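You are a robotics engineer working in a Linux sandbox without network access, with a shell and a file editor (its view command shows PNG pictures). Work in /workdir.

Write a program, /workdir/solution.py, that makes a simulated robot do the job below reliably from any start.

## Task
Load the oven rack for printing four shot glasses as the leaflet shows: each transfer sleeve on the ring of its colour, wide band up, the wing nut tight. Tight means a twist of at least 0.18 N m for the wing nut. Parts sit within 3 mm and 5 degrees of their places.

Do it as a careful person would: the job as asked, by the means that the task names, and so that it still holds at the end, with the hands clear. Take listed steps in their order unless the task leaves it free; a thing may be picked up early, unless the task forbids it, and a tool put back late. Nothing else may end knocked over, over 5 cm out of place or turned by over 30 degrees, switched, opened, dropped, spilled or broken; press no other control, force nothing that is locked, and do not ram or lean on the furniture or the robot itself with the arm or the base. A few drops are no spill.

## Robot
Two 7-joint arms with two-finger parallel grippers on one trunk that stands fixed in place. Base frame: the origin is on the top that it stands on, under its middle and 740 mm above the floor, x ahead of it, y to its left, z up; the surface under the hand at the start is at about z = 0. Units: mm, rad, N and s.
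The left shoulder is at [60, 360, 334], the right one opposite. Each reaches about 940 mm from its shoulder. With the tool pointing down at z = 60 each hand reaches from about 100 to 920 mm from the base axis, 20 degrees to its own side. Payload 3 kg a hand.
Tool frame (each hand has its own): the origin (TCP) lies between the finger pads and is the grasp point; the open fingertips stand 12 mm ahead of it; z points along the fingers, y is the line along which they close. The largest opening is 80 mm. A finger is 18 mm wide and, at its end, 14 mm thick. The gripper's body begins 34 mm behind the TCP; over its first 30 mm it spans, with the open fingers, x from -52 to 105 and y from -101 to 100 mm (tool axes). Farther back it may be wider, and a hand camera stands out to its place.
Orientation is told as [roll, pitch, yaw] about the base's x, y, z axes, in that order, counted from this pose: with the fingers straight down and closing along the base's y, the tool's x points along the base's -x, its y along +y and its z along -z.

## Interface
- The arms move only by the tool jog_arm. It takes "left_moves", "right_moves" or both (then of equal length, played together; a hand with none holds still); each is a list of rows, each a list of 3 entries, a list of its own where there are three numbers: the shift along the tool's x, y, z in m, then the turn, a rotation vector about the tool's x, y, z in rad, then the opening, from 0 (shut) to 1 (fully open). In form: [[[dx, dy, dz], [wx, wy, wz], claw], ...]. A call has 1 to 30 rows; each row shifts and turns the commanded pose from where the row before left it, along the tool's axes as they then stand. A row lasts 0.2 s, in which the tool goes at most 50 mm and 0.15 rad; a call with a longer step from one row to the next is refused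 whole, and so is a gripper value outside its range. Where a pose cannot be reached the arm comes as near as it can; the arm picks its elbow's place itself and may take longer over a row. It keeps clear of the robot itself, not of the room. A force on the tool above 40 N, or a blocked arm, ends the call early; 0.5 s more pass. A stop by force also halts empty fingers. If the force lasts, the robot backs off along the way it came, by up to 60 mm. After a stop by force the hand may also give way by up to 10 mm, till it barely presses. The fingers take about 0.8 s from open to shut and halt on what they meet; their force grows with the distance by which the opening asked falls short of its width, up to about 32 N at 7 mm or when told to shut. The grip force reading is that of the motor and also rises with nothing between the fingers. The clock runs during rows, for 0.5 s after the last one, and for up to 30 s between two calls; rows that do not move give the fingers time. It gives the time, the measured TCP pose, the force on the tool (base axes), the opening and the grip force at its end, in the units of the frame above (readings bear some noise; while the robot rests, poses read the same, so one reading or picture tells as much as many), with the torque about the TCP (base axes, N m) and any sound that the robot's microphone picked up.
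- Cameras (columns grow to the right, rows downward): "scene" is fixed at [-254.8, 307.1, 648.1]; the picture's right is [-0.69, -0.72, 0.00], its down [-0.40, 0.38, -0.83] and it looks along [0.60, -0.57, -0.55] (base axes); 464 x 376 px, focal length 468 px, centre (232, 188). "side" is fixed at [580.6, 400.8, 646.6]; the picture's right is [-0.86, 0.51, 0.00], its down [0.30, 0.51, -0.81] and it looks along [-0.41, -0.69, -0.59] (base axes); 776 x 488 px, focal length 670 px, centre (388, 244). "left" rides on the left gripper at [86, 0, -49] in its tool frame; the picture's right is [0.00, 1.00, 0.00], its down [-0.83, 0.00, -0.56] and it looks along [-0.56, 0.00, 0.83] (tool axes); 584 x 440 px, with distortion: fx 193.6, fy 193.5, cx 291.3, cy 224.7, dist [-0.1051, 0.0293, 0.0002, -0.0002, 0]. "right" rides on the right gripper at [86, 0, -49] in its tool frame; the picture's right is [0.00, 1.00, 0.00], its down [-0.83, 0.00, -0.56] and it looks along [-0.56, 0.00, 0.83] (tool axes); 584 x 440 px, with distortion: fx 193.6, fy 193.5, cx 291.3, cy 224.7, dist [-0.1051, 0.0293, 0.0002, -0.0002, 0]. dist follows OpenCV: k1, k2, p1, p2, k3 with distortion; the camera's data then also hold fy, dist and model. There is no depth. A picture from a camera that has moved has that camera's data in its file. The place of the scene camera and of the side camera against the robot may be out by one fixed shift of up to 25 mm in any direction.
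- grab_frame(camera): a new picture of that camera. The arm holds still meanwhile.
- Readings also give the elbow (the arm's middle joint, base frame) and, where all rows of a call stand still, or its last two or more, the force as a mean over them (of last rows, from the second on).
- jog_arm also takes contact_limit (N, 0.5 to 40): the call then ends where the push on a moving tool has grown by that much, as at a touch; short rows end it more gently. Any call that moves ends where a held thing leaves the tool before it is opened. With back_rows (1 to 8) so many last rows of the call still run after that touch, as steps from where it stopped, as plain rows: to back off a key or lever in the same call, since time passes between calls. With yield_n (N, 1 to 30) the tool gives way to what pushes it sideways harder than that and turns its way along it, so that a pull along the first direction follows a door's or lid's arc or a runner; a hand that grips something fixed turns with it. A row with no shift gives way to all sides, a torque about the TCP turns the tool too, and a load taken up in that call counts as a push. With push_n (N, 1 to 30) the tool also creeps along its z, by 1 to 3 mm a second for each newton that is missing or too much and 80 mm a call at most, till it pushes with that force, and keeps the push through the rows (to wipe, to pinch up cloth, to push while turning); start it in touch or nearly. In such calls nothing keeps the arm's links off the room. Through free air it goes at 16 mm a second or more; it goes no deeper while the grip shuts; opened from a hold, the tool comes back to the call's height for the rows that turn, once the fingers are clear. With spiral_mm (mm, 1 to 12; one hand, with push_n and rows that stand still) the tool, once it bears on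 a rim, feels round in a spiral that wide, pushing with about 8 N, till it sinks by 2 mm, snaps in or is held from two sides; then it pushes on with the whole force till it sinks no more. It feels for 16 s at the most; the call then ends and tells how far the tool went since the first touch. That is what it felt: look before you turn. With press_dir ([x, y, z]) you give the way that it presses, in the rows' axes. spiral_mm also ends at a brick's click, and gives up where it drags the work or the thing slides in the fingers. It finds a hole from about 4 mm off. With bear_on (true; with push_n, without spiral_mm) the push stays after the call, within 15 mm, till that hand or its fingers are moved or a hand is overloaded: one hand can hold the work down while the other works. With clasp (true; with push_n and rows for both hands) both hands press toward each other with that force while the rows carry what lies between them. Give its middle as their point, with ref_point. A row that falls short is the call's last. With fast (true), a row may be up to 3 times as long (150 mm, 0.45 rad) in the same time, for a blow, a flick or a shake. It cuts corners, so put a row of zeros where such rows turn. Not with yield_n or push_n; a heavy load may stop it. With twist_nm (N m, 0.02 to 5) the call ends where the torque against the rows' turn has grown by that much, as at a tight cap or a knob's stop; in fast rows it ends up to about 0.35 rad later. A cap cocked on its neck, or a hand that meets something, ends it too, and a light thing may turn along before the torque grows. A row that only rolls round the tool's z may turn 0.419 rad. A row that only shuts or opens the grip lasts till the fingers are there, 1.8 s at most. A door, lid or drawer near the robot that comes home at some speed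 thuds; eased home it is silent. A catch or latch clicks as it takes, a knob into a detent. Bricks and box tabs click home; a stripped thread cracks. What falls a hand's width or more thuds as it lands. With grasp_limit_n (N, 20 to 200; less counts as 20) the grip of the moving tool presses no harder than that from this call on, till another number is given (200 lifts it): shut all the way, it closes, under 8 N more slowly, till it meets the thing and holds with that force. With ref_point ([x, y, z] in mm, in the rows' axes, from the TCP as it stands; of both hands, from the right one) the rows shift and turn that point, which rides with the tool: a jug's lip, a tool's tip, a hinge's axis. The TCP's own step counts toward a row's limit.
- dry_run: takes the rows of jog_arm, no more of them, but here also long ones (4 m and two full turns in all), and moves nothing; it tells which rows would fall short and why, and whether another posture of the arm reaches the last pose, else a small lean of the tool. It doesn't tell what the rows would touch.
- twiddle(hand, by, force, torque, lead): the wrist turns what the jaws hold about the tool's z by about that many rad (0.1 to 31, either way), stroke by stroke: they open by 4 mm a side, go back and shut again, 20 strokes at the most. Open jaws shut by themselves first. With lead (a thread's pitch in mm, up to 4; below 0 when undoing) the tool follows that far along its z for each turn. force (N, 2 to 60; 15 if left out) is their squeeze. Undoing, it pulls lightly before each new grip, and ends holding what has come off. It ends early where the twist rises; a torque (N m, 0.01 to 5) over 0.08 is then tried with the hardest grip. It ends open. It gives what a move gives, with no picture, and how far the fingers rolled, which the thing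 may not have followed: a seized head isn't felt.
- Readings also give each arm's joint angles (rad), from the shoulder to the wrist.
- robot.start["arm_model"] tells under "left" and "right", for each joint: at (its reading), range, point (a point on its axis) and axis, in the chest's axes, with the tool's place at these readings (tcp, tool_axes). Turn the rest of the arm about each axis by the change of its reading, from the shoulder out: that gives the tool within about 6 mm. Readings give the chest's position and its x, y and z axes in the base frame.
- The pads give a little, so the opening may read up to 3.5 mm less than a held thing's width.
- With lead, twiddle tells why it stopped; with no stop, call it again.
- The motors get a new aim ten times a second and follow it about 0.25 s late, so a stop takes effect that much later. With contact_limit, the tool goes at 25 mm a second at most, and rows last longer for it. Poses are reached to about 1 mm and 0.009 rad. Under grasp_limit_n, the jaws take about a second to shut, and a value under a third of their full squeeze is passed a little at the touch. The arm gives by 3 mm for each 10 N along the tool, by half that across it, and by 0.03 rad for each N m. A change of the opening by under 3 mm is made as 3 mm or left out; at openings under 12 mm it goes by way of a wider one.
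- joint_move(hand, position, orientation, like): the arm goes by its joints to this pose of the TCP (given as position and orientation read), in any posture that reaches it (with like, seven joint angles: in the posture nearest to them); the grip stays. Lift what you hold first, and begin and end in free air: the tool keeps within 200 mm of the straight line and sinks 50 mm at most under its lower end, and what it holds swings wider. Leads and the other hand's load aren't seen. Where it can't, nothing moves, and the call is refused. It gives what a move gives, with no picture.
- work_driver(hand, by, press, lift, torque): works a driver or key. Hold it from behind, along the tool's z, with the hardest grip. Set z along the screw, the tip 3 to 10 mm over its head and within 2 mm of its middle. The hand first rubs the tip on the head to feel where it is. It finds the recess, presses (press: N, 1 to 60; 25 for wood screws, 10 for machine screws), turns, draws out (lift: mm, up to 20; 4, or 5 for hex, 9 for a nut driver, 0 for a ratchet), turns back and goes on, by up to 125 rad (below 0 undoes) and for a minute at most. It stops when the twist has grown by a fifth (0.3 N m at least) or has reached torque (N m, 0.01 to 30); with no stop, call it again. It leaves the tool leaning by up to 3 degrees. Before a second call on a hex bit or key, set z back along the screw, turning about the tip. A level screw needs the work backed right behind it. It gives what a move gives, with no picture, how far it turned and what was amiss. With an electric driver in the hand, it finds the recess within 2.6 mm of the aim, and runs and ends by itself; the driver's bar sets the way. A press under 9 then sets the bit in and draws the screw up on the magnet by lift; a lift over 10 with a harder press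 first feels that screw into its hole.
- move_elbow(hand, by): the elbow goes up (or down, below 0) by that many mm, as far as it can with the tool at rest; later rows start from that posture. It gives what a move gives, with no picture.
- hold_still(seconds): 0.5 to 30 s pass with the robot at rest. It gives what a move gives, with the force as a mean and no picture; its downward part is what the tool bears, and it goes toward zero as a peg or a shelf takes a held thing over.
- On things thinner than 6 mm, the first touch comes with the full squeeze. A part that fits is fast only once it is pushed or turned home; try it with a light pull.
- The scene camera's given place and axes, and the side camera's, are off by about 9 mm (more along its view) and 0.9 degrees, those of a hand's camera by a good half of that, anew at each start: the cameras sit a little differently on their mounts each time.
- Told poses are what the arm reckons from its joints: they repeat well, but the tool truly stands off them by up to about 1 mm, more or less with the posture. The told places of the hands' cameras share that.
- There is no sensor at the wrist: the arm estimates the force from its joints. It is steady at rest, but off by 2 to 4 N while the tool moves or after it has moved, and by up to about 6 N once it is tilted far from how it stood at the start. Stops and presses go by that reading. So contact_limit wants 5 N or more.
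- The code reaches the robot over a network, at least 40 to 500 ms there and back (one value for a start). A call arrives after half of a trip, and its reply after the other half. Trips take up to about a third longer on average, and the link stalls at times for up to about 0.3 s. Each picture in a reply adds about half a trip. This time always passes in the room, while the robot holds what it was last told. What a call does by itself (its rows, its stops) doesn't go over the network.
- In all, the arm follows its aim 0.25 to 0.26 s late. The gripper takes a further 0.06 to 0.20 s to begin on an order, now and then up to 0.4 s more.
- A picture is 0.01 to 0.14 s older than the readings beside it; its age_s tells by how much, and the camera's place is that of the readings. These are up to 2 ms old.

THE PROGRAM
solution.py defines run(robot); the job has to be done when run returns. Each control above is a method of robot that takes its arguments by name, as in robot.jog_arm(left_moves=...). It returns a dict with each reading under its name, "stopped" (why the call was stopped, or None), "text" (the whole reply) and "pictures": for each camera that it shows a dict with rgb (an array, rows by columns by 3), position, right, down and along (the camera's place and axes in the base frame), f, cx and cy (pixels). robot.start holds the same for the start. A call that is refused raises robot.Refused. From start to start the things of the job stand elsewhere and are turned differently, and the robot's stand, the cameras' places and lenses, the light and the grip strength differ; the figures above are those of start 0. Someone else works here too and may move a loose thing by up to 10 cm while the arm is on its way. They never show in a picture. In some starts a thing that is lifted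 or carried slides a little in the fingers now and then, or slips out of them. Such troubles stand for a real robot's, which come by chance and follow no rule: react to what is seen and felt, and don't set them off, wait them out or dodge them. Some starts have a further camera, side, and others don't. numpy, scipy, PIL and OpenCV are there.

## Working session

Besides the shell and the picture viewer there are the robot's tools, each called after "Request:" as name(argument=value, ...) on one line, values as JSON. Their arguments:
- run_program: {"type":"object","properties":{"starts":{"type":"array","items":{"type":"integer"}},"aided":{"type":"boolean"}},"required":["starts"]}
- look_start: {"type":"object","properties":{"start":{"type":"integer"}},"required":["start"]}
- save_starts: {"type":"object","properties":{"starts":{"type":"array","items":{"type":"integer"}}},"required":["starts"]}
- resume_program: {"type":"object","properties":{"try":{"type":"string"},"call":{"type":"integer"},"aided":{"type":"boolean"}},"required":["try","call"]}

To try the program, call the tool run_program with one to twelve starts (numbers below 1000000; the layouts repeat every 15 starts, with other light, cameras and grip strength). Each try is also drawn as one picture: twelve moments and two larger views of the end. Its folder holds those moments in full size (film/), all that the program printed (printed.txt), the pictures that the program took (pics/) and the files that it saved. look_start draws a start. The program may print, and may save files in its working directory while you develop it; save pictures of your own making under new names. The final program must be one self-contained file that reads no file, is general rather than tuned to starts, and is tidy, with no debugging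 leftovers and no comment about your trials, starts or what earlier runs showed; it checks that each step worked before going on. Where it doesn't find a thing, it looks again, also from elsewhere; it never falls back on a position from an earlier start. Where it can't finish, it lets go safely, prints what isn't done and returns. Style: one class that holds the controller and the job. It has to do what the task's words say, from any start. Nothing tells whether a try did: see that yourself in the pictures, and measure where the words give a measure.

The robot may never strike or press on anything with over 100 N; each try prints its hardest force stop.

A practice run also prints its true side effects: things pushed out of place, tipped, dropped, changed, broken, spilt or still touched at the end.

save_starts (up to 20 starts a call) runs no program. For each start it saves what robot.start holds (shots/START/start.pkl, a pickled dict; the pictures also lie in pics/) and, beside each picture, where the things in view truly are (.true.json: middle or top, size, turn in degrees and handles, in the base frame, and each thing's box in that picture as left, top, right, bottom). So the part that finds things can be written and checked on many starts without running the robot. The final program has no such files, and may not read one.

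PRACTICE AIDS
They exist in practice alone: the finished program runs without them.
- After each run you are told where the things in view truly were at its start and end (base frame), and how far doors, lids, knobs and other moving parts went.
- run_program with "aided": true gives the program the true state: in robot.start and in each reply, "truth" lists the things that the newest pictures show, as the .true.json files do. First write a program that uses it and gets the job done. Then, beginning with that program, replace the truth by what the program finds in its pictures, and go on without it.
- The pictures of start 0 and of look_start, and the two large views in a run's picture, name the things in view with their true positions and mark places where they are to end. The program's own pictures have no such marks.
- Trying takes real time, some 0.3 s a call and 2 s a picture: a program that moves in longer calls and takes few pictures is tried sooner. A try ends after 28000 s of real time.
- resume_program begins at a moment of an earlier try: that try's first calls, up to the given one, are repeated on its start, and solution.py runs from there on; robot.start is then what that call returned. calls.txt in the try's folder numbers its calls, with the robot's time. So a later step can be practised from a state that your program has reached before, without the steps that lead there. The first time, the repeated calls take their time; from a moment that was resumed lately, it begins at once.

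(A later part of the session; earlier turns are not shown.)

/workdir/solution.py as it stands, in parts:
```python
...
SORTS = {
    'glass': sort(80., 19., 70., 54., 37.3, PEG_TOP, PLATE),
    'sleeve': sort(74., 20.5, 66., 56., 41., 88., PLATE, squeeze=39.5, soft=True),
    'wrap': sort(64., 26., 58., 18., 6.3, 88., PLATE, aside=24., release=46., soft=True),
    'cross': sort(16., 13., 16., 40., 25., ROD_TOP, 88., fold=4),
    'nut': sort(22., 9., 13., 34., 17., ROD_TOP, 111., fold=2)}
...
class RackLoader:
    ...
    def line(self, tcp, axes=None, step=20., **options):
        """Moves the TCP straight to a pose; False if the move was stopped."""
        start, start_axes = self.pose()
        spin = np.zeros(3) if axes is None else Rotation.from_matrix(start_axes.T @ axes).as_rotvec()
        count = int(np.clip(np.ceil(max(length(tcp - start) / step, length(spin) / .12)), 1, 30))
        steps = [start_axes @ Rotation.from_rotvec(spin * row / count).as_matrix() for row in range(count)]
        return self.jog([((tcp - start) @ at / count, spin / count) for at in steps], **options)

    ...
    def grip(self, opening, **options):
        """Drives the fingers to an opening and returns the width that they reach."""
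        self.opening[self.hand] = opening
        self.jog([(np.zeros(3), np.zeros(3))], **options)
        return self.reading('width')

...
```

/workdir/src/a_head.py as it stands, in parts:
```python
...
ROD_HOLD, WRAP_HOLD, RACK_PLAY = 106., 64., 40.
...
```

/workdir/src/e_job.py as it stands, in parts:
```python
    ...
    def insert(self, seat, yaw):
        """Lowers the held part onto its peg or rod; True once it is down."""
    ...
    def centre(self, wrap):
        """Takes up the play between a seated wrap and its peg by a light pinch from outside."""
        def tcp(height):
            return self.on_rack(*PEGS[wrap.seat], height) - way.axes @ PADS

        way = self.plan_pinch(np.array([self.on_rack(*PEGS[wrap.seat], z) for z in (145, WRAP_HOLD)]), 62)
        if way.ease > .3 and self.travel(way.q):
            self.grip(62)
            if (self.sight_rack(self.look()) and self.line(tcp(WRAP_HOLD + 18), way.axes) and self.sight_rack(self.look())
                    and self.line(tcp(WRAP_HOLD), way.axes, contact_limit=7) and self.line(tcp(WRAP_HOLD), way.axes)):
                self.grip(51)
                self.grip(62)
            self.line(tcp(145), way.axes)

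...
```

```bash
cd /workdir; cat src/d_move.py; ls src; cat dev/build.py
```

```text
    # ---- readings and plain moves ----

    def reading(self, name):
        return np.array(self.now[f'{self.hand}_{name}'])

    def pose(self):
        return self.reading('position'), Rotation.from_euler('xyz', self.reading('orientation')).as_matrix() @ DOWN

    def other_arm(self):
        """The resting arm and the camera mast as balls."""
        hand = OTHER[self.hand]
        return np.vstack(arm_balls(hand, np.array(self.now[hand + '_joint angles'])) + [MAST])

    def load(self):
        """The held part as balls in the tool's frame."""
        return balls_of(self.held) if self.held else NO_BALLS

    def jog(self, rows, **options):
        """Plays rows of (shift in mm, turn); False if the call was stopped."""
        claw = min(self.opening[self.hand] / 80, 1.)
        rows = [[(np.asarray(shift) / 1000).tolist(), np.asarray(spin, float).tolist(), claw] for shift, spin in rows]
        self.now = self.robot.jog_arm(**{self.hand + '_moves': rows}, **options)
        return not self.now['stopped']

    def line(self, tcp, axes=None, step=20., **options):
        """Moves the TCP straight to a pose; False if the move was stopped."""
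        start, start_axes = self.pose()
        spin = np.zeros(3) if axes is None else Rotation.from_matrix(start_axes.T @ axes).as_rotvec()
        count = int(np.clip(np.ceil(max(length(tcp - start) / step, length(spin) / .12)), 1, 30))
        steps = [start_axes @ Rotation.from_rotvec(spin * row / count).as_matrix() for row in range(count)]
        return self.jog([((tcp - start) @ at / count, spin / count) for at in steps], **options)

    def roll(self, angle, speed=.39, **options):
        """Rolls the tool about its own axis; gives the angle that it made."""
        before, count = self.reading('joint angles')[6], int(abs(angle) / speed) + 1
        self.jog([(np.zeros(3), UP * angle / count)] * count, **options)
        return SIDE[self.hand] * (self.reading('joint angles')[6] - before)

    def grip(self, opening, **options):
        """Drives the fingers to an opening and returns the width that they reach."""
        self.opening[self.hand] = opening
        self.jog([(np.zeros(3), np.zeros(3))], **options)
        return self.reading('width')

    # ---- planning ----

    def on_rack(self, x, y, z):
        return self.rack.foot + turn(2, self.rack.yaw) @ (x, y, z)

    def posts(self, *left_out):
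        """All that stands on the table, as upright posts."""
        if self.rack is None:
            return self.clutter
        posts = [(*self.on_rack(0, 0, 0)[:2], 6, ROD_TOP)]
        posts += [(*self.on_rack(*peg, 0)[:2], 15.5, PEG_TOP) for peg in PEGS.values()]
        posts += [(*self.on_rack(x, y, 0)[:2], 20, PLATE) for x in np.linspace(-68, 68, 7) for y in (-68, 68)]
        posts += [(*self.on_rack(x, y, 0)[:2], 20, PLATE) for y in np.linspace(-45, 45, 5) for x in (-68, 68)]
        for part in self.parts:
            if not any(part is other for other in left_out):
                balls = balls_of(part)
                posts += [(x, y, radius, z + (radius if z > 2 else 4)) for x, y, z, radius in balls]
        return np.vstack([posts, self.clutter, BEYOND])

    def room_gap(self, balls, posts):
        near = posts[posts[:, 3] > (balls[..., 2] - balls[..., 3]).min() - 40]
        bounds = np.minimum.reduce([AREA[1] + 25 - balls[..., 0], balls[..., 1] - self.wall - self.leeway, balls[..., 2] + 8])
        return np.minimum((bounds - balls[..., 3]).min(-1), post_gap(balls, near)) + self.leeway

    def arm_ease(self, q, posts):
        """How well the links keep off the robot and the room: 1 is ample, 0 touches."""
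        links = arm_balls(self.hand, q)
        robot = np.minimum(ball_gap(np.concatenate(links[:3], -2), np.concatenate(links[5:], -2)),
                           ball_gap(np.concatenate(links[3:], -2), self.other_arm()))
        elbow = self.room_gap(np.concatenate(links[2:5], -2), posts)
        forearm = self.room_gap(links[5], posts)
        wrist = np.minimum(self.room_gap(links[6], posts), links[6][..., 0].min(-1) - BEHIND)
        return np.minimum.reduce([(robot - 12) / 20, (elbow - 25) / 35, (forearm - 14) / 25, (wrist - 6) / 25])

    def postures(self, points, axes, opening, posts, sweep=0.):
        """For each tool attitude, the ease of a stroke through its points, and the posture at the first.

        sweep: a roll about the tool's z that has to be possible at the last point.
        """
        points = points.transpose(1, 0, 2)
        reach = length(posts[:, :2] - points[0, :, :2].mean(0)) - posts[:, 2]
        fine = np.concatenate([points[:1]] + [np.linspace(a, b, 4)[1:] for a, b in zip(points, points[1:])])
        hand_ease = self.room_gap(placed(hand_balls(self.hand, opening), axes, fine), posts[reach < 260]).min(0) / 8
        hand_ease = np.minimum(hand_ease, ball_gap(placed(HAND_ZONE, axes, fine), STAND_ZONE).min(0) / 12 - .2)
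        rolls = np.arange(JOINT_LOW[6] + .05, JOINT_HIGH[6], .12)
        branches = [grid.ravel() for grid in np.meshgrid(rolls, [1, -1], [1, -1])]
        q, slack = joint_angles(self.hand, points[0, :, None], axes[:, None], *branches)
        valid = (slack > .02) & (abs(q[..., 0]) < 2.2) & (hand_ease > 0)[:, None]
        which, q, slack = np.nonzero(valid)[0], [q[valid]], slack[valid]
        for shift in np.diff(points, axis=0):
            after, left = glide(self.hand, q[-1], shift[which])
            q, slack = q + [after], np.where(abs(after - q[-1]).max(-1) < .9, np.minimum(slack, left), -1)
        if sweep:
            q += [q[-1] + SIDE[self.hand] * roll * np.eye(7)[6] for roll in np.linspace(0, sweep, 9)[1:]]
        q, slack = np.array(q), np.minimum(slack, slack_of(q[-1]))
        ease, best = np.full(len(axes), -1.), np.zeros((len(axes), 7))
        for index in np.unique(which[slack > .02]):
            rows = (which == index) & (slack > .02)
            starts, each = q[0, rows], np.minimum(slack[rows] / .15, self.arm_ease(q[:, rows], posts[reach < 400]).min(0))
            each = np.minimum(each, min(hand_ease[index], 1.4)) - .04 * length(starts - self.reading('joint angles'))
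            each = np.minimum(each, each * .4 ** sum(length(starts - mishap) < .4 for mishap in self.mishaps))
            ease[index], best[index] = each.max(), starts[each.argmax()]
        return ease, best

    def strokes(self, part, hold, posts):
        """The best way in to a part's place for each tool yaw: its ease, and the posture and the part's foot at the hover."""
        sort, yaws, pitch = hold.sort, part.yaw + YAWS, hold.pitch
        if part.lean:
            yaws, pitch = np.array([part.yaw + np.pi * (pitch > 0)]), pitch - np.sign(pitch) * part.lean
        top = sort.entry + 30 if part.seat else 165 - sort.hold * np.cos(part.lean)
        heights = (max(105, top), clear_height(part), sort.release if part.seat else part.foot[2])
        axes = attitude(yaws, pitch)
        to_tcp = sort.hold * part.axes[:, 2] + hold.side * sort.aside * axes[..., 1] - apply(axes, PADS)
        around = posts[length(posts[:, :2] - part.foot[:2]) > 8]
        load = placed(part_balls(part.name), part.axes, np.zeros(3))
        ways = [SimpleNamespace(yaw=yaw, pitch=pitch, ease=-9.) for yaw in yaws]
        for out in (40, 0, 80):
            feet = np.tile([[*part.foot[:2], z] for z in heights], (len(yaws), 1, 1))
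            feet[:, 0] += out * heading(yaws)
            eases, postures = self.postures(feet + to_tcp[:, None], axes, sort.opening, around)
            gaps = post_gap(placed(load, np.eye(3), np.linspace(feet[:, 1], feet[:, 0], 6)), around)
            eases[gaps.min(0) < np.minimum(gaps[0] - 1, 8)] = -1
            for way, ease, q, hover in zip(ways, eases, postures, feet[:, 0]):
                if ease > way.ease + .1:
                    way.ease, way.q, way.hover = ease, q, hover
            if sum(way.ease > .8 for way in ways) > len(ways) / 7:
                break
        return ways

    def plan_transfer(self, part, goal, *left_out):
        """One hold that suits both the part's place and the goal, with the ways in to both; or None."""
        posts, best, fits = self.posts(part, *left_out), None, True
        if part.name not in ROUND:
            fits = abs(fold(YAWS[:, None] - YAWS, 2 * np.pi / SORTS[part.name].fold)) < .01
        if part.name == 'nut':
            fits = (abs(fold(YAWS[:, None], np.pi)) < .53) & (fits | bool(goal.seat))
        for hold in holds(part):
            if best and best.worth > .58 - .03 * hold.rank and hold.rank > best.rank:
                break
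            picks = self.strokes(part, hold, posts)
            if max(way.ease for way in picks) <= 0:
                continue
            places = self.strokes(goal, hold, posts)
            pick, place = np.meshgrid(*([way.ease for way in ways] for ways in (picks, places)), indexing='ij')
            both = np.where(fits, np.minimum(pick, place) + .05 * (pick + place), -9)
            i, j = np.unravel_index(both.argmax(), both.shape)
            hold.pick, hold.place, hold.ease = picks[i], places[j], min(pick[i, j], place[i, j])
            hold.worth = hold.ease - .03 * hold.rank
            if hold.ease > 0 and (best is None or hold.worth > best.worth):
                best = hold
        return best

    def plan_pinch(self, pads, opening):
        """The best way for the pads through points that begin above the rack's rod or one of its pegs."""
        posts, ways = self.posts(), []
        for pitch in np.radians(PITCHES[:4]):
            axes = attitude(YAWS, pitch)
            ease, q = self.postures(pads - apply(axes, PADS)[:, None], axes, opening,
                                    posts[length(posts[:, :2] - pads[0, :2]) > 8])
            ways.append(SimpleNamespace(ease=ease.max(), axes=axes[ease.argmax()], q=q[ease.argmax()]))
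        return max(ways, key=lambda way: way.ease)

    def plan_rack_shift(self):
        """A nearby free place for the rack at which the arms reach all of it well.

        A rack that has been pushed too far out of the left hand's reach goes back to about where it first stood.
        """
        loose = [balls_of(part) for part in self.parts if not part.seat]
        discs = np.vstack([balls[:, [0, 1, 3]] for balls in loose] + [self.clutter[:, :3]])
        pegs = np.array([self.on_rack(*peg, 0)[:2] for peg in PEGS.values()]) - self.rack.foot[:2]

        def gaps(xy):
            beyond = abs((discs[:, :2] - xy) @ turn(2, self.rack.yaw)[:2, :2]) - PLATE_HALF
            return length(np.maximum(beyond, 0)) - discs[:, 2]

        def strain(xy):
            left_arm = np.linspace(SHOULDER[:2] * (1, -1), xy, 80)
            return max(205 - length(left_arm - SHOULDER[:2]).min(), 0) + 4 * max(length(xy - left_arm[0]) - 790, 0)

        def worth(xy):
            return min(length(xy + pegs - SHOULDER[:2]).min(), 175) - strain(xy) - .2 * length(xy - here)

        here = best = self.rack.foot[:2]
        least = np.minimum(gaps(here) - .5, 6)
        grid = np.mgrid[-RACK_PLAY:RACK_PLAY + 1:4, -RACK_PLAY:RACK_PLAY + 1:4].reshape(2, -1).T
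        for middle in (here - self.shifted, self.home):
            places = [xy for xy in middle + grid[length(grid) <= RACK_PLAY]
                      if all((gaps(at) > least).all() for at in np.linspace(here, xy, 8))]
            best = max(places + [best], key=worth)
            if strain(best) < 30:
                break
        return best if worth(best) > worth(here) + 6 else None

    def travel_ease(self, q, posts):
        """The ease of the arm, of the hand with its load, of their height and place, and of the hand's tilt."""
        balls = np.vstack([hand_balls(self.hand, self.opening[self.hand]), self.load()])
        tcp, axes = tool_pose(self.hand, q)
        balls = placed(balls, axes, tcp)
        height = (balls[..., 2] - balls[..., 3]).min(-1)
        return np.stack([self.arm_ease(q, posts), self.room_gap(balls, posts) / 25,
                         (height - 70) / 50, (tcp[..., 0] - AREA[0]) / 50, (-axes[..., 2, 2] - .2) * 4], -1)

    def route(self, goal, posts, detour):
        """A few joint-space corners that lead to the goal posture, or None. detour: not the straight way."""
        start = self.reading('joint angles')
        floors = self.travel_ease(np.array([start, goal]), posts) - .15

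        def free(a, b):
            q = np.linspace(a, b, int(length(b - a) / .04) + 2)
            least = np.minimum(*(np.minimum(floor + length(q - end)[:, None], .8) for floor, end in zip(floors, (start, goal))))
            return all((self.travel_ease(q[::step], posts) >= least[::step]).all() for step in (-5, 1))

        if not detour and free(start, goal):
            return [goal]
        trees = [[[start]], [[goal]]]
        for attempt in range(1500):
            grown, met = trees[attempt % 2], trees[1 - attempt % 2]
            aim = start + (goal - start) * self.random.random() + self.random.normal(0, .3 + attempt / 600, 7)
            aim = np.clip(aim, JOINT_LOW + .1, JOINT_HIGH - .1)
            branch = min(grown, key=lambda way: length(way[-1] - aim))
            aim = branch[-1] + (aim - branch[-1]) * min(1, .7 / length(aim - branch[-1]))
            if not free(branch[-1], aim):
                continue
            grown.append(branch + [aim])
            facing = min(met, key=lambda way: length(way[-1] - aim))
            if free(aim, facing[-1]):
                way = (grown[-1] + facing[::-1])[::1 - 2 * (attempt % 2)]
                corners, at = [], 0
                while at < len(way) - 1:
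                    last = len(way) - 1 - (at == 0)
                    at = next(to for to in range(last, at, -1) if to == at + 1 or free(way[at], way[to]))
                    corners.append(way[at])
                return corners
        return None

    def leg(self, goal, depth=0):
        """One short move by the joints, in halves if the robot will not make it whole."""
        tcp, axes = tool_pose(self.hand, goal)
        try:
            self.now = self.robot.joint_move(hand=self.hand, position=tcp.tolist(), like=goal.tolist(),
                                             orientation=Rotation.from_matrix(axes @ DOWN).as_euler('xyz').tolist())
        except self.robot.Refused:
            middle = (self.reading('joint angles') + goal) / 2
            return depth < 2 and self.leg(middle, depth + 1) and self.leg(goal, depth + 1)
        return not self.now['stopped']

    def swing(self, goal):
        """A straight move in joint space, in legs so short that the robot takes no way of its own."""
        start = self.reading('joint angles')
        return all(map(self.leg, np.linspace(start, goal, int(length(goal - start) / 1.2) + 2)[1:]))

    def travel(self, goal):
        """Takes the arm, with what it holds, to a posture around all that is known; backs off where it is stopped."""
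        for attempt in range(4):
            for corner in self.route(goal, self.posts(), detour=attempt > 0) or ():
                before, last_corner = self.now, self.reading('joint angles')
                if self.swing(corner):
                    if (corner == goal).all():
                        return True
                elif self.now is before or not self.now['stopped']:
                    break
                else:
                    self.swing(last_corner)
                    return False
        return False
a_head.py
b_math.py
b_see.py
c_init.py
c_see.py
d_move.py
e_job.py
f_tail.py
import sys
R=lambda f:open('/workdir/src/'+f).read()
def source(): return ''.join(map(R,['a_head.py','b_math.py','b_see.py','c_init.py','d_move.py','c_see.py','e_job.py','f_tail.py']))
if __name__=='__main__':
    s=source()
    if 'final' not in sys.argv: s+=open('/workdir/dev/hook.py').read()
    if 'resume' in sys.argv:
        import pickle,base64,re
        run,n,code=sys.argv[2],int(sys.argv[3]),open(sys.argv[4]).read()
        L=pickle.load(open('/workdir/runs/%s/log.pkl'%run,'rb')); e=[e for e in L if e['n']<=n][-1]
        T=open('/workdir/runs/%s/trace.txt'%run).read(); extra=0
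        print('state of call',e['n'],e['stack'],'-> resume at call',n+extra)
        s=s.replace('RESUME = None','RESUME = %r'%((base64.b64encode(pickle.dumps(e['state'])),n+extra,code),))
    if 'exp' in sys.argv:
        import pickle,base64
        s=s.replace('RESUME = None','RESUME = %r'%((base64.b64encode(pickle.dumps({})),0,open(sys.argv[2]).read()),))
    compile(s,'solution.py','exec'); open('/workdir/solution.py','w').write(s); print(len(s.split('\n')),'lines')
```

```bash
cd /workdir; python - <<'E'
import sys
sys.path.insert(0,'/workdir/dev'); from sub import sub
sub('e_job.py', """                    and self.line(tcp(WRAP_HOLD), way.axes, contact_limit=7) and self.line(tcp(WRAP_HOLD), way.axes)):
                self.grip(51)
""", """                    and self.line(tcp(WRAP_HOLD), way.axes, contact_limit=7)):
                self.grip(2 * SORTS['wrap'].radius + .5)
""")
E
sed -n 136,215p src/e_job.py; python dev/build.py final; awk 'length>130' solution.py; md5sum solution.py; python -m pyflakes solution.py 2>&1 | head
```

```text
        return self.held_pose()[0][2] < foot[2] + 20

    def centre(self, wrap):
        """Takes up the play between a seated wrap and its peg by a light pinch from outside."""
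        def tcp(height):
            return self.on_rack(*PEGS[wrap.seat], height) - way.axes @ PADS

        way = self.plan_pinch(np.array([self.on_rack(*PEGS[wrap.seat], z) for z in (145, WRAP_HOLD)]), 62)
        if way.ease > .3 and self.travel(way.q):
            self.grip(62)
            if (self.sight_rack(self.look()) and self.line(tcp(WRAP_HOLD + 18), way.axes) and self.sight_rack(self.look())
                    and self.line(tcp(WRAP_HOLD), way.axes, contact_limit=7)):
                self.grip(2 * SORTS['wrap'].radius + .5)
                self.grip(62)
            self.line(tcp(145), way.axes)

    def deliver(self, part, goal, way, yaw):
        """Takes the held part to a place, lets go of it there and draws back; True if it is seen there."""
        sort = self.held.sort
        if not (self.travel(way.q) and self.hangs()):
            return False
        self.held.lean = goal.lean
        down = self.insert(goal.seat, yaw) if goal.seat else self.stand(goal.foot, yaw)
        foot = self.held_pose()[0]
        if down and goal.seat and part.name == 'cross':
            self.square(yaw)
        if down:
            self.grip(sort.opening)
        self.carry_to(np.array([*foot[:2], max(foot[2], clear_height(goal))]), yaw)
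        self.carry_to(way.hover, yaw)
        if not down:
            return False
        self.held, part.seat, part.lean = None, goal.seat, goal.lean
        view, foot[2] = self.look(), goal.foot[2]
        spins = np.arange(-12, 12) * np.pi / 48 if part.name == 'cross' else [0.]
        found = max((self.refit(thing(part.name, foot, yaw + spin, goal.lean), [view]) for spin in spins),
                    key=lambda fit: fit.quality)
        put(part, foot, found.axes)
        self.parts.append(part)
        return found.quality > .25

    def transfer(self, part, goal, hold):
        """Takes a part to a place on the rack or on the table, else back; True if it is seen at the goal."""
        yaw = hold.place.yaw + part.yaw - hold.pick.yaw
        if part.name == 'cross':
            yaw = yaw - fold(yaw - goal.yaw, np.pi / 2)
        if self.fetch(part, hold) and self.has_slid() and self.deliver(part, copy(part), hold.pick, part.yaw):
            self.fetch(part, hold)
        way = hold.place if self.held else hold.pick
        if self.held and self.deliver(part, goal, way, yaw) and (self.in_place(part) or not goal.seat):
            if goal.seat and part.name == 'wrap':
                self.centre(part)
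            return True
        self.mishaps.append(way.q)
        if self.held and self.hangs():
            self.deliver(part, copy(part), hold.pick, part.yaw)
        if self.held and self.hangs():
            raise Unfinished(f'a {part.name} could not be put down')
        self.held = None
        self.grip(hold.sort.opening)
        return False

    def free_spots(self, part):
        """Places amid those where parts have stood, well apart and in easy reach, with the most room around them."""
        spots = table_points(0, 10).reshape(-1, 3)
        hull = cv2.convexHull(np.float32(self.ground))
        known = np.array([cv2.pointPolygonTest(hull, spot[:2], True) for spot in spots]) > -25
        spots = spots[known & (abs(length((spots - SHOULDER)[:, :2]) - 350) < 130) & (self.off_rack(spots) > 45)]
        room = self.room_gap(np.hstack([spots + 40 * UP, np.zeros((len(spots), 1))])[:, None], self.posts(part))
        chosen = []
        for spot in spots[np.argsort(-room)][:(room > SORTS[part.name].radius + 15).sum()]:
            if all(length(spot - other) > 40 for other in chosen):
                chosen.append(spot)
        return chosen[:12]

    def access(self, part, options, posts):
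        """How well the hand gets at a part, summed over some holds."""
        return sum(np.clip(max(way.ease for way in self.strokes(part, hold, posts)), 0, .5) for hold in options)

    def relay(self, part, goal, least):
1713 lines
ed1ae5cbe9f4e9384ceb83f24828bbed  solution.py
python3.13: No module named pyflakes
```

Request:
run_program(starts=[254,255,256,257,258,259,260,261,262,263,264,266])

```text
start 254: the program ran to its end; ended at 866 s after 643 calls; force stops 0; side effects: none; picture: runs/074_start254/film.png
truly, at the start (base frame, mm): oven rack middle [255.0, -380.0, 59.0], turned -87.0 degrees; white shot glass middle [161.0, -513.0, 40.0], turned -75.0 degrees; sunrise transfer sleeve middle [366.0, -614.0, 37.0], turned -85.0 degrees; silicone wrap middle [223.0, -245.0, 32.0], turned -91.0 degrees; white shot glass middle [280.0, -516.0, 40.0], turned -86.0 degrees; flower transfer sleeve middle [162.0, -581.0, 37.0], turned -53.0 degrees; silicone wrap middle [200.0, -149.0, 32.0], turned -107.0 degrees; white shot glass middle [358.0, -535.0, 40.0], turned -93.0 degrees; mountain transfer sleeve middle [434.0, -626.0, 37.0], turned -46.0 degrees; silicone wrap middle [305.0, -245.0, 32.0], turned -92.0 degrees; white shot glass middle [446.0, -501.0, 40.0], turned -55.0 degrees; wave transfer sleeve middle [247.0, -595.0, 37.0], turned -63.0 degrees; silicone wrap middle [303.0, -154.0, 32.0], turned -86.0 degrees; hold-down cross middle [419.0, -244.0, 8.0], turned -92.0 degrees; wing nut middle [419.0, -429.0, 11.0], turned -5.0 degrees; shipping label middle [412.0, -65.0, 75.0], turned -90.0 degrees
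truly, at the end (base frame, mm): oven rack middle [283.0, -391.0, 59.0], turned -87.0 degrees; white shot glass middle [329.0, -431.0, 48.0], turned -73.0 degrees; sunrise transfer sleeve middle [238.0, -349.0, 45.0], turned -81.0 degrees; silicone wrap middle [328.0, -430.0, 40.0], turned -101.0 degrees; white shot glass middle [323.0, -345.0, 48.0], turned -89.0 degrees; flower transfer sleeve middle [242.0, -436.0, 45.0], turned -117.0 degrees; silicone wrap middle [322.0, -346.0, 40.0], turned -150.0 degrees; white shot glass middle [242.0, -436.0, 48.0], turned -154.0 degrees; mountain transfer sleeve middle [329.0, -430.0, 45.0], turned -99.0 degrees; silicone wrap middle [241.0, -436.0, 40.0], turned -147.0 degrees; white shot glass middle [238.0, -349.0, 48.0], turned -74.0 degrees; wave transfer sleeve middle [323.0, -346.0, 45.0], turned -91.0 degrees; silicone wrap middle [238.0, -349.0, 40.0], turned 89.0 degrees; hold-down cross middle [282.0, -390.0, 96.0], turned 91.0 degrees; wing nut middle [283.0, -391.0, 115.0], turned -30.0 degrees
The rack is loaded and the wing nut is tight.

start 255: the program ran to its end; ended at 982 s after 610 calls; force stops 0; side effects: none; picture: runs/074_start255/film.png
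truly, at the start (base frame, mm): oven rack middle [234.0, -286.0, 59.0], turned -90.0 degrees; white shot glass middle [179.0, -428.0, 40.0], turned -70.0 degrees; sunrise transfer sleeve middle [370.0, -455.0, 37.0], turned -89.0 degrees; silicone wrap middle [223.0, -147.0, 32.0], turned -76.0 degrees; white shot glass middle [292.0, -414.0, 40.0], turned -76.0 degrees; flower transfer sleeve middle [160.0, -494.0, 37.0], turned -84.0 degrees; silicone wrap middle [106.0, -93.0, 32.0], turned -85.0 degrees; white shot glass middle [446.0, -367.0, 40.0], turned -96.0 degrees; mountain transfer sleeve middle [464.0, -524.0, 37.0], turned -86.0 degrees; silicone wrap middle [299.0, -148.0, 32.0], turned -80.0 degrees; white shot glass middle [371.0, -392.0, 40.0], turned -81.0 degrees; wave transfer sleeve middle [302.0, -522.0, 37.0], turned -15.0 degrees; silicone wrap middle [275.0, -54.0, 32.0], turned -96.0 degrees; hold-down cross middle [456.0, -108.0, 8.0], turned -102.0 degrees; wing nut middle [369.0, -242.0, 11.0], turned -18.0 degrees; leaflet middle [635.0, -269.0, 139.0], turned -88.0 degrees
truly, at the end (base frame, mm): oven rack middle [255.0, -265.0, 59.0], turned -90.0 degrees; white shot glass middle [298.0, -222.0, 48.0], turned 12.0 degrees; sunrise transfer sleeve middle [212.0, -221.0, 45.0], turned -96.0 degrees; silicone wrap middle [299.0, -221.0, 40.0], turned -108.0 degrees; white shot glass middle [297.0, -308.0, 48.0], turned -61.0 degrees; flower transfer sleeve middle [211.0, -308.0, 45.0], turned -130.0 degrees; silicone wrap middle [297.0, -306.0, 40.0], turned -1.0 degrees; white shot glass middle [212.0, -307.0, 48.0], turned 129.0 degrees; mountain transfer sleeve middle [297.0, -307.0, 45.0], turned -146.0 degrees; silicone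 wrap middle [212.0, -220.0, 40.0], turned -103.0 degrees; white shot glass middle [212.0, -221.0, 48.0], turned -74.0 degrees; wave transfer sleeve middle [299.0, -222.0, 45.0], turned -38.0 degrees; silicone wrap middle [212.0, -309.0, 40.0], turned -87.0 degrees; hold-down cross middle [255.0, -264.0, 96.0], turned 0.0 degrees; wing nut middle [255.0, -265.0, 115.0], turned -63.0 degrees
The rack is loaded and the wing nut is tight.

start 256: the program ran to its end; ended at 819 s after 565 calls; force stops 0; side effects: none; picture: runs/074_start256/film.png
truly, at the start (base frame, mm): oven rack middle [291.0, -398.0, 59.0], turned -94.0 degrees; white shot glass middle [159.0, -516.0, 40.0], turned -101.0 degrees; sunrise transfer sleeve middle [362.0, -618.0, 37.0], turned -89.0 degrees; silicone wrap middle [179.0, -243.0, 32.0], turned -71.0 degrees; white shot glass middle [236.0, -532.0, 40.0], turned -91.0 degrees; flower transfer sleeve middle [109.0, -588.0, 37.0], turned -101.0 degrees; silicone wrap middle [209.0, -144.0, 32.0], turned -96.0 degrees; white shot glass middle [436.0, -427.0, 40.0], turned -63.0 degrees; mountain transfer sleeve middle [437.0, -595.0, 37.0], turned -39.0 degrees; silicone wrap middle [299.0, -257.0, 32.0], turned -101.0 degrees; white shot glass middle [454.0, -502.0, 40.0], turned -60.0 degrees; wave transfer sleeve middle [303.0, -536.0, 37.0], turned -28.0 degrees; silicone wrap middle [289.0, -176.0, 32.0], turned -61.0 degrees; hold-down cross middle [426.0, -220.0, 8.0], turned -96.0 degrees; wing nut middle [439.0, -345.0, 11.0], turned 4.0 degrees; shipping label middle [412.0, -65.0, 75.0], turned -90.0 degrees
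truly, at the end (base frame, mm): oven rack middle [291.0, -394.0, 59.0], turned -93.0 degrees; white shot glass middle [331.0, -439.0, 48.0], turned -111.0 degrees; sunrise transfer sleeve middle [251.0, -350.0, 45.0], turned -107.0 degrees; silicone wrap middle [331.0, -439.0, 40.0], turned -87.0 degrees; white shot glass middle [337.0, -353.0, 48.0], turned -94.0 degrees; flower transfer sleeve middle [246.0, -435.0, 45.0], turned 167.0 degrees; silicone wrap middle [246.0, -436.0, 40.0], turned -130.0 degrees; white shot glass middle [246.0, -435.0, 48.0], turned 151.0 degrees; mountain transfer sleeve middle [332.0, -439.0, 45.0], turned -140.0 degrees; silicone wrap middle [338.0, -353.0, 40.0], turned -134.0 degrees; white shot glass middle [251.0, -349.0, 48.0], turned -161.0 degrees; wave transfer sleeve middle [337.0, -353.0, 45.0], turned -8.0 degrees; silicone wrap middle [250.0, -349.0, 40.0], turned -160.0 degrees; hold-down cross middle [292.0, -394.0, 96.0], turned -3.0 degrees; wing nut middle [291.0, -394.0, 115.0], turned 133.0 degrees
The rack is loaded and the wing nut is tight.

start 257: the program ran to its end; ended at 786 s after 584 calls; force stops 0; side effects: none; picture: runs/074_start257/film.png
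truly, at the start (base frame, mm): oven rack middle [239.0, -287.0, 59.0], turned -90.0 degrees; white shot glass middle [177.0, -419.0, 40.0], turned -105.0 degrees; sunrise transfer sleeve middle [303.0, -422.0, 37.0], turned -103.0 degrees; silicone wrap middle [237.0, -137.0, 32.0], turned -86.0 degrees; white shot glass middle [381.0, -329.0, 40.0], turned -99.0 degrees; flower transfer sleeve middle [218.0, -494.0, 37.0], turned -66.0 degrees; silicone wrap middle [101.0, -93.0, 32.0], turned -77.0 degrees; white shot glass middle [460.0, -367.0, 40.0], turned -110.0 degrees; mountain transfer sleeve middle [429.0, -486.0, 37.0], turned -58.0 degrees; silicone wrap middle [314.0, -138.0, 32.0], turned -77.0 degrees; white shot glass middle [371.0, -405.0, 40.0], turned -124.0 degrees; wave transfer sleeve middle [315.0, -494.0, 37.0], turned -20.0 degrees; silicone wrap middle [235.0, -46.0, 32.0], turned -90.0 degrees; hold-down cross middle [431.0, -116.0, 8.0], turned -93.0 degrees; wing nut middle [445.0, -304.0, 11.0], turned -2.0 degrees; leaflet middle [608.0, -245.0, 139.0], turned -92.0 degrees
truly, at the end (base frame, mm): oven rack middle [271.0, -268.0, 59.0], turned -93.0 degrees; white shot glass middle [316.0, -227.0, 48.0], turned -17.0 degrees; sunrise transfer sleeve middle [229.0, -223.0, 45.0], turned -90.0 degrees; silicone wrap middle [312.0, -314.0, 40.0], turned -122.0 degrees; white shot glass middle [229.0, -223.0, 48.0], turned 11.0 degrees; flower transfer sleeve middle [226.0, -309.0, 45.0], turned -135.0 degrees; silicone wrap middle [317.0, -227.0, 40.0], turned -17.0 degrees; white shot glass middle [226.0, -309.0, 48.0], turned 83.0 degrees; mountain transfer sleeve middle [312.0, -313.0, 45.0], turned -127.0 degrees; silicone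 wrap middle [229.0, -223.0, 40.0], turned -63.0 degrees; white shot glass middle [311.0, -312.0, 48.0], turned -149.0 degrees; wave transfer sleeve middle [316.0, -227.0, 45.0], turned -40.0 degrees; silicone wrap middle [225.0, -308.0, 40.0], turned -144.0 degrees; hold-down cross middle [271.0, -268.0, 96.0], turned -2.0 degrees; wing nut middle [271.0, -268.0, 115.0], turned 125.0 degrees
The rack is loaded and the wing nut is tight.

start 258: the program ran to its end; ended at 1003 s after 733 calls; force stops 0; side effects: none; picture: runs/074_start258/film.png
truly, at the start (base frame, mm): oven rack middle [261.0, -397.0, 59.0], turned -90.0 degrees; sunrise transfer sleeve middle [359.0, -591.0, 37.0], turned -79.0 degrees; silicone wrap middle [229.0, -237.0, 32.0], turned -90.0 degrees; white shot glass middle [383.0, -430.0, 40.0], turned -91.0 degrees; flower transfer sleeve middle [209.0, -601.0, 37.0], turned -93.0 degrees; silicone wrap middle [117.0, -171.0, 32.0], turned -60.0 degrees; white shot glass middle [466.0, -409.0, 40.0], turned -71.0 degrees; mountain transfer sleeve middle [452.0, -551.0, 37.0], turned -60.0 degrees; silicone wrap middle [317.0, -263.0, 32.0], turned -82.0 degrees; white shot glass middle [450.0, -477.0, 40.0], turned -73.0 degrees; wave transfer sleeve middle [277.0, -615.0, 37.0], turned -49.0 degrees; silicone wrap middle [287.0, -151.0, 32.0], turned -73.0 degrees; hold-down cross middle [435.0, -229.0, 8.0], turned -83.0 degrees; wing nut middle [451.0, -331.0, 11.0], turned -10.0 degrees; shipping label middle [412.0, -65.0, 75.0], turned -90.0 degrees; label feeder middle [438.0, -65.0, 38.0], turned -90.0 degrees
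truly, at the end (base frame, mm): oven rack middle [282.0, -380.0, 59.0], turned -91.0 degrees; white shot glass middle [324.0, -423.0, 48.0], turned -52.0 degrees; sunrise transfer sleeve middle [240.0, -336.0, 45.0], turned -88.0 degrees; silicone wrap middle [327.0, -338.0, 40.0], turned 171.0 degrees; white shot glass middle [326.0, -338.0, 48.0], turned -115.0 degrees; flower transfer sleeve middle [239.0, -422.0, 45.0], turned -176.0 degrees; silicone wrap middle [325.0, -424.0, 40.0], turned -106.0 degrees; white shot glass middle [240.0, -336.0, 48.0], turned -177.0 degrees; mountain transfer sleeve middle [325.0, -423.0, 45.0], turned -172.0 degrees; silicone wrap middle [238.0, -422.0, 40.0], turned -128.0 degrees; white shot glass middle [239.0, -422.0, 48.0], turned 129.0 degrees; wave transfer sleeve middle [326.0, -338.0, 45.0], turned -74.0 degrees; silicone wrap middle [240.0, -336.0, 40.0], turned -137.0 degrees; hold-down cross middle [282.0, -379.0, 96.0], turned -1.0 degrees; wing nut middle [282.0, -380.0, 115.0], turned 123.0 degrees
Stopped: the wing nut is not tight. Not done: tightening it.

start 259: the program ran to its end; ended at 809 s after 560 calls; force stops 0; side effects: none; picture: runs/074_start259/film.png
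truly, at the start (base frame, mm): oven rack middle [269.0, -400.0, 59.0], turned -92.0 degrees; white shot glass middle [128.0, -497.0, 40.0], turned -79.0 degrees; sunrise transfer sleeve middle [359.0, -607.0, 37.0], turned -94.0 degrees; silicone wrap middle [179.0, -263.0, 32.0], turned -100.0 degrees; white shot glass middle [286.0, -529.0, 40.0], turned -88.0 degrees; flower transfer sleeve middle [182.0, -627.0, 37.0], turned -102.0 degrees; silicone wrap middle [157.0, -143.0, 32.0], turned -91.0 degrees; white shot glass middle [407.0, -419.0, 40.0], turned -115.0 degrees; mountain transfer sleeve middle [449.0, -632.0, 37.0], turned -52.0 degrees; silicone wrap middle [277.0, -240.0, 32.0], turned -84.0 degrees; white shot glass middle [423.0, -515.0, 40.0], turned -64.0 degrees; wave transfer sleeve middle [347.0, -530.0, 37.0], turned -15.0 degrees; silicone wrap middle [268.0, -149.0, 32.0], turned -83.0 degrees; hold-down cross middle [422.0, -206.0, 8.0], turned -87.0 degrees; wing nut middle [446.0, -321.0, 11.0], turned -28.0 degrees; shipping label middle [412.0, -65.0, 75.0], turned -90.0 degrees
truly, at the end (base frame, mm): oven rack middle [286.0, -397.0, 59.0], turned -93.0 degrees; white shot glass middle [328.0, -441.0, 48.0], turned -89.0 degrees; sunrise transfer sleeve middle [246.0, -352.0, 45.0], turned -111.0 degrees; silicone wrap middle [328.0, -442.0, 40.0], turned -124.0 degrees; white shot glass middle [331.0, -356.0, 48.0], turned -151.0 degrees; flower transfer sleeve middle [243.0, -437.0, 45.0], turned 141.0 degrees; silicone wrap middle [333.0, -357.0, 40.0], turned -163.0 degrees; white shot glass middle [242.0, -437.0, 48.0], turned 145.0 degrees; mountain transfer sleeve middle [329.0, -442.0, 45.0], turned 155.0 degrees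; silicone wrap middle [242.0, -437.0, 40.0], turned -158.0 degrees; white shot glass middle [245.0, -352.0, 48.0], turned -157.0 degrees; wave transfer sleeve middle [332.0, -357.0, 45.0], turned -26.0 degrees; silicone wrap middle [246.0, -351.0, 40.0], turned 164.0 degrees; hold-down cross middle [287.0, -397.0, 96.0], turned -1.0 degrees; wing nut middle [286.0, -397.0, 115.0], turned 81.0 degrees
The rack is loaded and the wing nut is tight.

start 260: the program ran to its end; ended at 753 s after 585 calls; force stops 0; side effects: none; picture: runs/074_start260/film.png
truly, at the start (base frame, mm): oven rack middle [245.0, -390.0, 59.0], turned -93.0 degrees; white shot glass middle [208.0, -525.0, 40.0], turned -97.0 degrees; sunrise transfer sleeve middle [363.0, -638.0, 37.0], turned -83.0 degrees; silicone wrap middle [220.0, -243.0, 32.0], turned -114.0 degrees; white shot glass middle [290.0, -532.0, 40.0], turned -94.0 degrees; flower transfer sleeve middle [171.0, -632.0, 37.0], turned -51.0 degrees; silicone wrap middle [169.0, -147.0, 32.0], turned -106.0 degrees; white shot glass middle [403.0, -463.0, 40.0], turned -78.0 degrees; mountain transfer sleeve middle [448.0, -568.0, 37.0], turned -65.0 degrees; silicone wrap middle [313.0, -253.0, 32.0], turned -97.0 degrees; white shot glass middle [377.0, -529.0, 40.0], turned -105.0 degrees; wave transfer sleeve middle [279.0, -599.0, 37.0], turned -47.0 degrees; silicone wrap middle [298.0, -154.0, 32.0], turned -82.0 degrees; hold-down cross middle [425.0, -210.0, 8.0], turned -84.0 degrees; wing nut middle [459.0, -346.0, 11.0], turned -53.0 degrees; leaflet middle [608.0, -396.0, 139.0], turned -93.0 degrees
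truly, at the end (base frame, mm): oven rack middle [283.0, -383.0, 59.0], turned -93.0 degrees; white shot glass middle [324.0, -428.0, 48.0], turned -122.0 degrees; sunrise transfer sleeve middle [242.0, -339.0, 45.0], turned -102.0 degrees; silicone wrap middle [324.0, -429.0, 40.0], turned -138.0 degrees; white shot glass middle [328.0, -342.0, 48.0], turned -149.0 degrees; flower transfer sleeve middle [237.0, -425.0, 45.0], turned 154.0 degrees; silicone wrap middle [328.0, -344.0, 40.0], turned -168.0 degrees; white shot glass middle [238.0, -424.0, 48.0], turned -171.0 degrees; mountain transfer sleeve middle [324.0, -428.0, 45.0], turned 69.0 degrees; silicone wrap middle [237.0, -425.0, 40.0], turned -152.0 degrees; white shot glass middle [242.0, -339.0, 48.0], turned -92.0 degrees; wave transfer sleeve middle [328.0, -343.0, 45.0], turned -133.0 degrees; silicone wrap middle [242.0, -340.0, 40.0], turned -153.0 degrees; hold-down cross middle [283.0, -384.0, 96.0], turned -3.0 degrees; wing nut middle [283.0, -383.0, 115.0], turned 119.0 degrees
The rack is loaded and the wing nut is tight.

start 261: the program ran to its end; ended at 785 s after 598 calls; force stops 0; side effects: none; picture: runs/074_start261/film.png
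truly, at the start (base frame, mm): oven rack middle [237.0, -397.0, 59.0], turned -85.0 degrees; white shot glass middle [224.0, -534.0, 40.0], turned -97.0 degrees; sunrise transfer sleeve middle [365.0, -624.0, 37.0], turned -108.0 degrees; silicone wrap middle [176.0, -252.0, 32.0], turned -97.0 degrees; white shot glass middle [294.0, -531.0, 40.0], turned -83.0 degrees; flower transfer sleeve middle [156.0, -561.0, 37.0], turned -49.0 degrees; silicone wrap middle [234.0, -159.0, 32.0], turned -95.0 degrees; white shot glass middle [403.0, -406.0, 40.0], turned -85.0 degrees; mountain transfer sleeve middle [450.0, -617.0, 37.0], turned -38.0 degrees; silicone wrap middle [266.0, -240.0, 32.0], turned -107.0 degrees; white shot glass middle [394.0, -498.0, 40.0], turned -88.0 degrees; wave transfer sleeve middle [260.0, -609.0, 37.0], turned -50.0 degrees; silicone wrap middle [305.0, -165.0, 32.0], turned -90.0 degrees; hold-down cross middle [414.0, -226.0, 8.0], turned -96.0 degrees; wing nut middle [445.0, -345.0, 11.0], turned -17.0 degrees; leaflet middle [595.0, -361.0, 139.0], turned -87.0 degrees
truly, at the end (base frame, mm): oven rack middle [283.0, -398.0, 59.0], turned -84.0 degrees; white shot glass middle [329.0, -436.0, 48.0], turned -106.0 degrees; sunrise transfer sleeve middle [236.0, -358.0, 45.0], turned -118.0 degrees; silicone wrap middle [330.0, -436.0, 40.0], turned -125.0 degrees; white shot glass middle [321.0, -351.0, 48.0], turned -96.0 degrees; flower transfer sleeve middle [243.0, -443.0, 45.0], turned -79.0 degrees; silicone wrap middle [243.0, -442.0, 40.0], turned -156.0 degrees; white shot glass middle [244.0, -444.0, 48.0], turned 176.0 degrees; mountain transfer sleeve middle [330.0, -435.0, 45.0], turned -103.0 degrees;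 silicone wrap middle [322.0, -350.0, 40.0], turned -108.0 degrees; white shot glass middle [236.0, -359.0, 48.0], turned -91.0 degrees; wave transfer sleeve middle [322.0, -351.0, 45.0], turned -147.0 degrees; silicone wrap middle [236.0, -358.0, 40.0], turned -42.0 degrees; hold-down cross middle [283.0, -397.0, 96.0], turned 5.0 degrees; wing nut middle [283.0, -398.0, 115.0], turned 85.0 degrees
truly, parts that move: brown carton right bottom flap turns from 90 (shut) to 0 (open) degrees: -0 at the start, -0 to -0 on the way, -0 at the end
The rack is loaded and the wing nut is tight.

start 262: the program ran to its end; ended at 856 s after 601 calls; force stops 0; side effects: none; picture: runs/074_start262/film.png
truly, at the start (base frame, mm): oven rack middle [255.0, -291.0, 59.0], turned -81.0 degrees; white shot glass middle [211.0, -423.0, 40.0], turned -88.0 degrees; sunrise transfer sleeve middle [434.0, -406.0, 37.0], turned -114.0 degrees; silicone wrap middle [104.0, -204.0, 32.0], turned -76.0 degrees; white shot glass middle [290.0, -426.0, 40.0], turned -90.0 degrees; flower transfer sleeve middle [181.0, -501.0, 37.0], turned -49.0 degrees; silicone wrap middle [118.0, -63.0, 32.0], turned -85.0 degrees; white shot glass middle [441.0, -341.0, 40.0], turned -79.0 degrees; mountain transfer sleeve middle [371.0, -494.0, 37.0], turned -80.0 degrees; silicone wrap middle [346.0, -138.0, 32.0], turned -78.0 degrees; white shot glass middle [509.0, -333.0, 40.0], turned -90.0 degrees; wave transfer sleeve middle [265.0, -536.0, 37.0], turned -31.0 degrees; silicone wrap middle [250.0, -89.0, 32.0], turned -108.0 degrees; hold-down cross middle [461.0, -130.0, 8.0], turned -85.0 degrees; wing nut middle [424.0, -261.0, 11.0], turned -49.0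 degrees; leaflet middle [628.0, -232.0, 139.0], turned -90.0 degrees
truly, at the end (base frame, mm): oven rack middle [270.0, -290.0, 59.0], turned -82.0 degrees; white shot glass middle [306.0, -241.0, 48.0], turned -5.0 degrees; sunrise transfer sleeve middle [221.0, -253.0, 45.0], turned -113.0 degrees; silicone wrap middle [305.0, -241.0, 40.0], turned -176.0 degrees; white shot glass middle [318.0, -326.0, 48.0], turned -58.0 degrees; flower transfer sleeve middle [234.0, -337.0, 45.0], turned -99.0 degrees; silicone wrap middle [319.0, -327.0, 40.0], turned -55.0 degrees; white shot glass middle [220.0, -254.0, 48.0], turned -78.0 degrees; mountain transfer sleeve middle [319.0, -327.0, 45.0], turned -124.0 degrees; silicone wrap middle [234.0, -338.0, 40.0], turned 153.0 degrees; white shot glass middle [233.0, -338.0, 48.0], turned 84.0 degrees; wave transfer sleeve middle [305.0, -242.0, 45.0], turned -53.0 degrees; silicone wrap middle [221.0, -252.0, 40.0], turned -59.0 degrees; hold-down cross middle [270.0, -290.0, 96.0], turned 99.0 degrees; wing nut middle [270.0, -290.0, 115.0], turned -58.0 degrees
The rack is loaded and the wing nut is tight.

start 263: the program ran to its end; ended at 948 s after 646 calls; force stops 0; side effects: none; picture: runs/074_start263/film.png
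truly, at the start (base frame, mm): oven rack middle [238.0, -386.0, 59.0], turned -93.0 degrees; white shot glass middle [198.0, -528.0, 40.0], turned -104.0 degrees; sunrise transfer sleeve middle [295.0, -527.0, 37.0], turned -104.0 degrees; silicone wrap middle [226.0, -246.0, 32.0], turned -90.0 degrees; white shot glass middle [395.0, -438.0, 40.0], turned -116.0 degrees; flower transfer sleeve middle [134.0, -516.0, 37.0], turned -87.0 degrees; silicone wrap middle [157.0, -185.0, 32.0], turned -89.0 degrees; white shot glass middle [475.0, -437.0, 40.0], turned -97.0 degrees; mountain transfer sleeve middle [501.0, -580.0, 37.0], turned -60.0 degrees; silicone wrap middle [306.0, -248.0, 32.0], turned -88.0 degrees; white shot glass middle [421.0, -504.0, 40.0], turned -109.0 degrees; wave transfer sleeve middle [330.0, -629.0, 37.0], turned -44.0 degrees; silicone wrap middle [259.0, -149.0, 32.0], turned -111.0 degrees; hold-down cross middle [437.0, -218.0, 8.0], turned -89.0 degrees; wing nut middle [412.0, -336.0, 11.0], turned -12.0 degrees; shipping label middle [412.0, -65.0, 75.0], turned -90.0 degrees
truly, at the end (base frame, mm): oven rack middle [275.0, -371.0, 59.0], turned -93.0 degrees; white shot glass middle [316.0, -416.0, 48.0], turned -129.0 degrees; sunrise transfer sleeve middle [233.0, -326.0, 45.0], turned -89.0 degrees; silicone wrap middle [321.0, -330.0, 40.0], turned -166.0 degrees; white shot glass middle [320.0, -331.0, 48.0], turned -95.0 degrees; flower transfer sleeve middle [230.0, -413.0, 45.0], turned -113.0 degrees; silicone wrap middle [316.0, -415.0, 40.0], turned -119.0 degrees; white shot glass middle [234.0, -326.0, 48.0], turned 165.0 degrees; mountain transfer sleeve middle [316.0, -416.0, 45.0], turned -162.0 degrees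; silicone wrap middle [230.0, -413.0, 40.0], turned -115.0 degrees; white shot glass middle [230.0, -413.0, 48.0], turned -141.0 degrees; wave transfer sleeve middle [320.0, -330.0, 45.0], turned -106.0 degrees; silicone wrap middle [233.0, -325.0, 40.0], turned 179.0 degrees; hold-down cross middle [276.0, -371.0, 96.0], turned -3.0 degrees; wing nut middle [275.0, -371.0, 115.0], turned -28.0 degrees
The rack is loaded and the wing nut is tight.

start 264: the program ran to its end; ended at 814 s after 568 calls; force stops 0; side effects: none; picture: runs/074_start264/film.png
truly, at the start (base frame, mm): oven rack middle [247.0, -384.0, 59.0], turned -92.0 degrees; white shot glass middle [227.0, -507.0, 40.0], turned -86.0 degrees; sunrise transfer sleeve middle [362.0, -554.0, 37.0], turned -94.0 degrees; silicone wrap middle [226.0, -247.0, 32.0], turned -96.0 degrees; white shot glass middle [299.0, -519.0, 40.0], turned -87.0 degrees; flower transfer sleeve middle [182.0, -594.0, 37.0], turned -54.0 degrees; silicone wrap middle [222.0, -173.0, 32.0], turned -90.0 degrees; white shot glass middle [404.0, -435.0, 40.0], turned -102.0 degrees; mountain transfer sleeve middle [407.0, -626.0, 37.0], turned -72.0 degrees; silicone wrap middle [302.0, -238.0, 32.0], turned -92.0 degrees; white shot glass middle [429.0, -518.0, 40.0], turned -113.0 degrees; wave transfer sleeve middle [265.0, -606.0, 37.0], turned -48.0 degrees; silicone wrap middle [311.0, -141.0, 32.0], turned -87.0 degrees; hold-down cross middle [413.0, -201.0, 8.0], turned -87.0 degrees; wing nut middle [377.0, -328.0, 11.0], turned -32.0 degrees; shipping label middle [412.0, -65.0, 75.0], turned -90.0 degrees
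truly, at the end (base frame, mm): oven rack middle [263.0, -368.0, 59.0], turned -91.0 degrees; white shot glass middle [306.0, -411.0, 48.0], turned -109.0 degrees; sunrise transfer sleeve middle [220.0, -325.0, 45.0], turned -79.0 degrees; silicone wrap middle [305.0, -411.0, 40.0], turned -129.0 degrees; white shot glass middle [306.0, -326.0, 48.0], turned -132.0 degrees; flower transfer sleeve middle [218.0, -412.0, 45.0], turned -130.0 degrees; silicone wrap middle [305.0, -326.0, 40.0], turned -103.0 degrees; white shot glass middle [219.0, -412.0, 48.0], turned 145.0 degrees; mountain transfer sleeve middle [305.0, -411.0, 45.0], turned -132.0 degrees; silicone wrap middle [219.0, -413.0, 40.0], turned -121.0 degrees; white shot glass middle [220.0, -325.0, 48.0], turned -136.0 degrees; wave transfer sleeve middle [305.0, -326.0, 45.0], turned -101.0 degrees; silicone wrap middle [220.0, -324.0, 40.0], turned -25.0 degrees; hold-down cross middle [262.0, -368.0, 96.0], turned 0.0 degrees; wing nut middle [263.0, -368.0, 115.0], turned -75.0 degrees
The rack is loaded and the wing nut is tight.

start 266: the program ran to its end; ended at 937 s after 616 calls; force stops 0; side effects: none; picture: runs/074_start266/film.png
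truly, at the start (base frame, mm): oven rack middle [293.0, -384.0, 59.0], turned -89.0 degrees; white shot glass middle [130.0, -490.0, 40.0], turned -101.0 degrees; sunrise transfer sleeve middle [366.0, -599.0, 37.0], turned -89.0 degrees; silicone wrap middle [150.0, -267.0, 32.0], turned -106.0 degrees; white shot glass middle [248.0, -513.0, 40.0], turned -80.0 degrees; flower transfer sleeve middle [100.0, -583.0, 37.0], turned -84.0 degrees; silicone wrap middle [234.0, -191.0, 32.0], turned -78.0 degrees; white shot glass middle [341.0, -525.0, 40.0], turned -89.0 degrees; mountain transfer sleeve middle [443.0, -622.0, 37.0], turned -67.0 degrees; silicone wrap middle [305.0, -248.0, 32.0], turned -90.0 degrees; white shot glass middle [430.0, -510.0, 40.0], turned -112.0 degrees; wave transfer sleeve middle [291.0, -603.0, 37.0], turned -37.0 degrees; silicone wrap middle [322.0, -174.0, 32.0], turned -85.0 degrees; hold-down cross middle [424.0, -225.0, 8.0], turned -87.0 degrees; wing nut middle [443.0, -449.0, 11.0], turned -36.0 degrees; leaflet middle [585.0, -441.0, 139.0], turned -90.0 degrees
truly, at the end (base frame, mm): oven rack middle [293.0, -383.0, 59.0], turned -89.0 degrees; white shot glass middle [336.0, -425.0, 48.0], turned -115.0 degrees; sunrise transfer sleeve middle [248.0, -341.0, 45.0], turned -119.0 degrees; silicone wrap middle [335.0, -424.0, 40.0], turned -120.0 degrees; white shot glass middle [336.0, -340.0, 48.0], turned -79.0 degrees; flower transfer sleeve middle [251.0, -427.0, 45.0], turned 178.0 degrees; silicone wrap middle [334.0, -339.0, 40.0], turned -106.0 degrees; white shot glass middle [250.0, -427.0, 48.0], turned -163.0 degrees; mountain transfer sleeve middle [335.0, -425.0, 45.0], turned 177.0 degrees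; silicone wrap middle [251.0, -427.0, 40.0], turned -144.0 degrees; white shot glass middle [248.0, -341.0, 48.0], turned -172.0 degrees; wave transfer sleeve middle [335.0, -339.0, 45.0], turned -26.0 degrees; silicone wrap middle [248.0, -341.0, 40.0], turned -64.0 degrees; hold-down cross middle [293.0, -383.0, 96.0], turned 91.0 degrees; wing nut middle [293.0, -383.0, 115.0], turned 106.0 degrees
The rack is loaded and the wing nut is tight.
```

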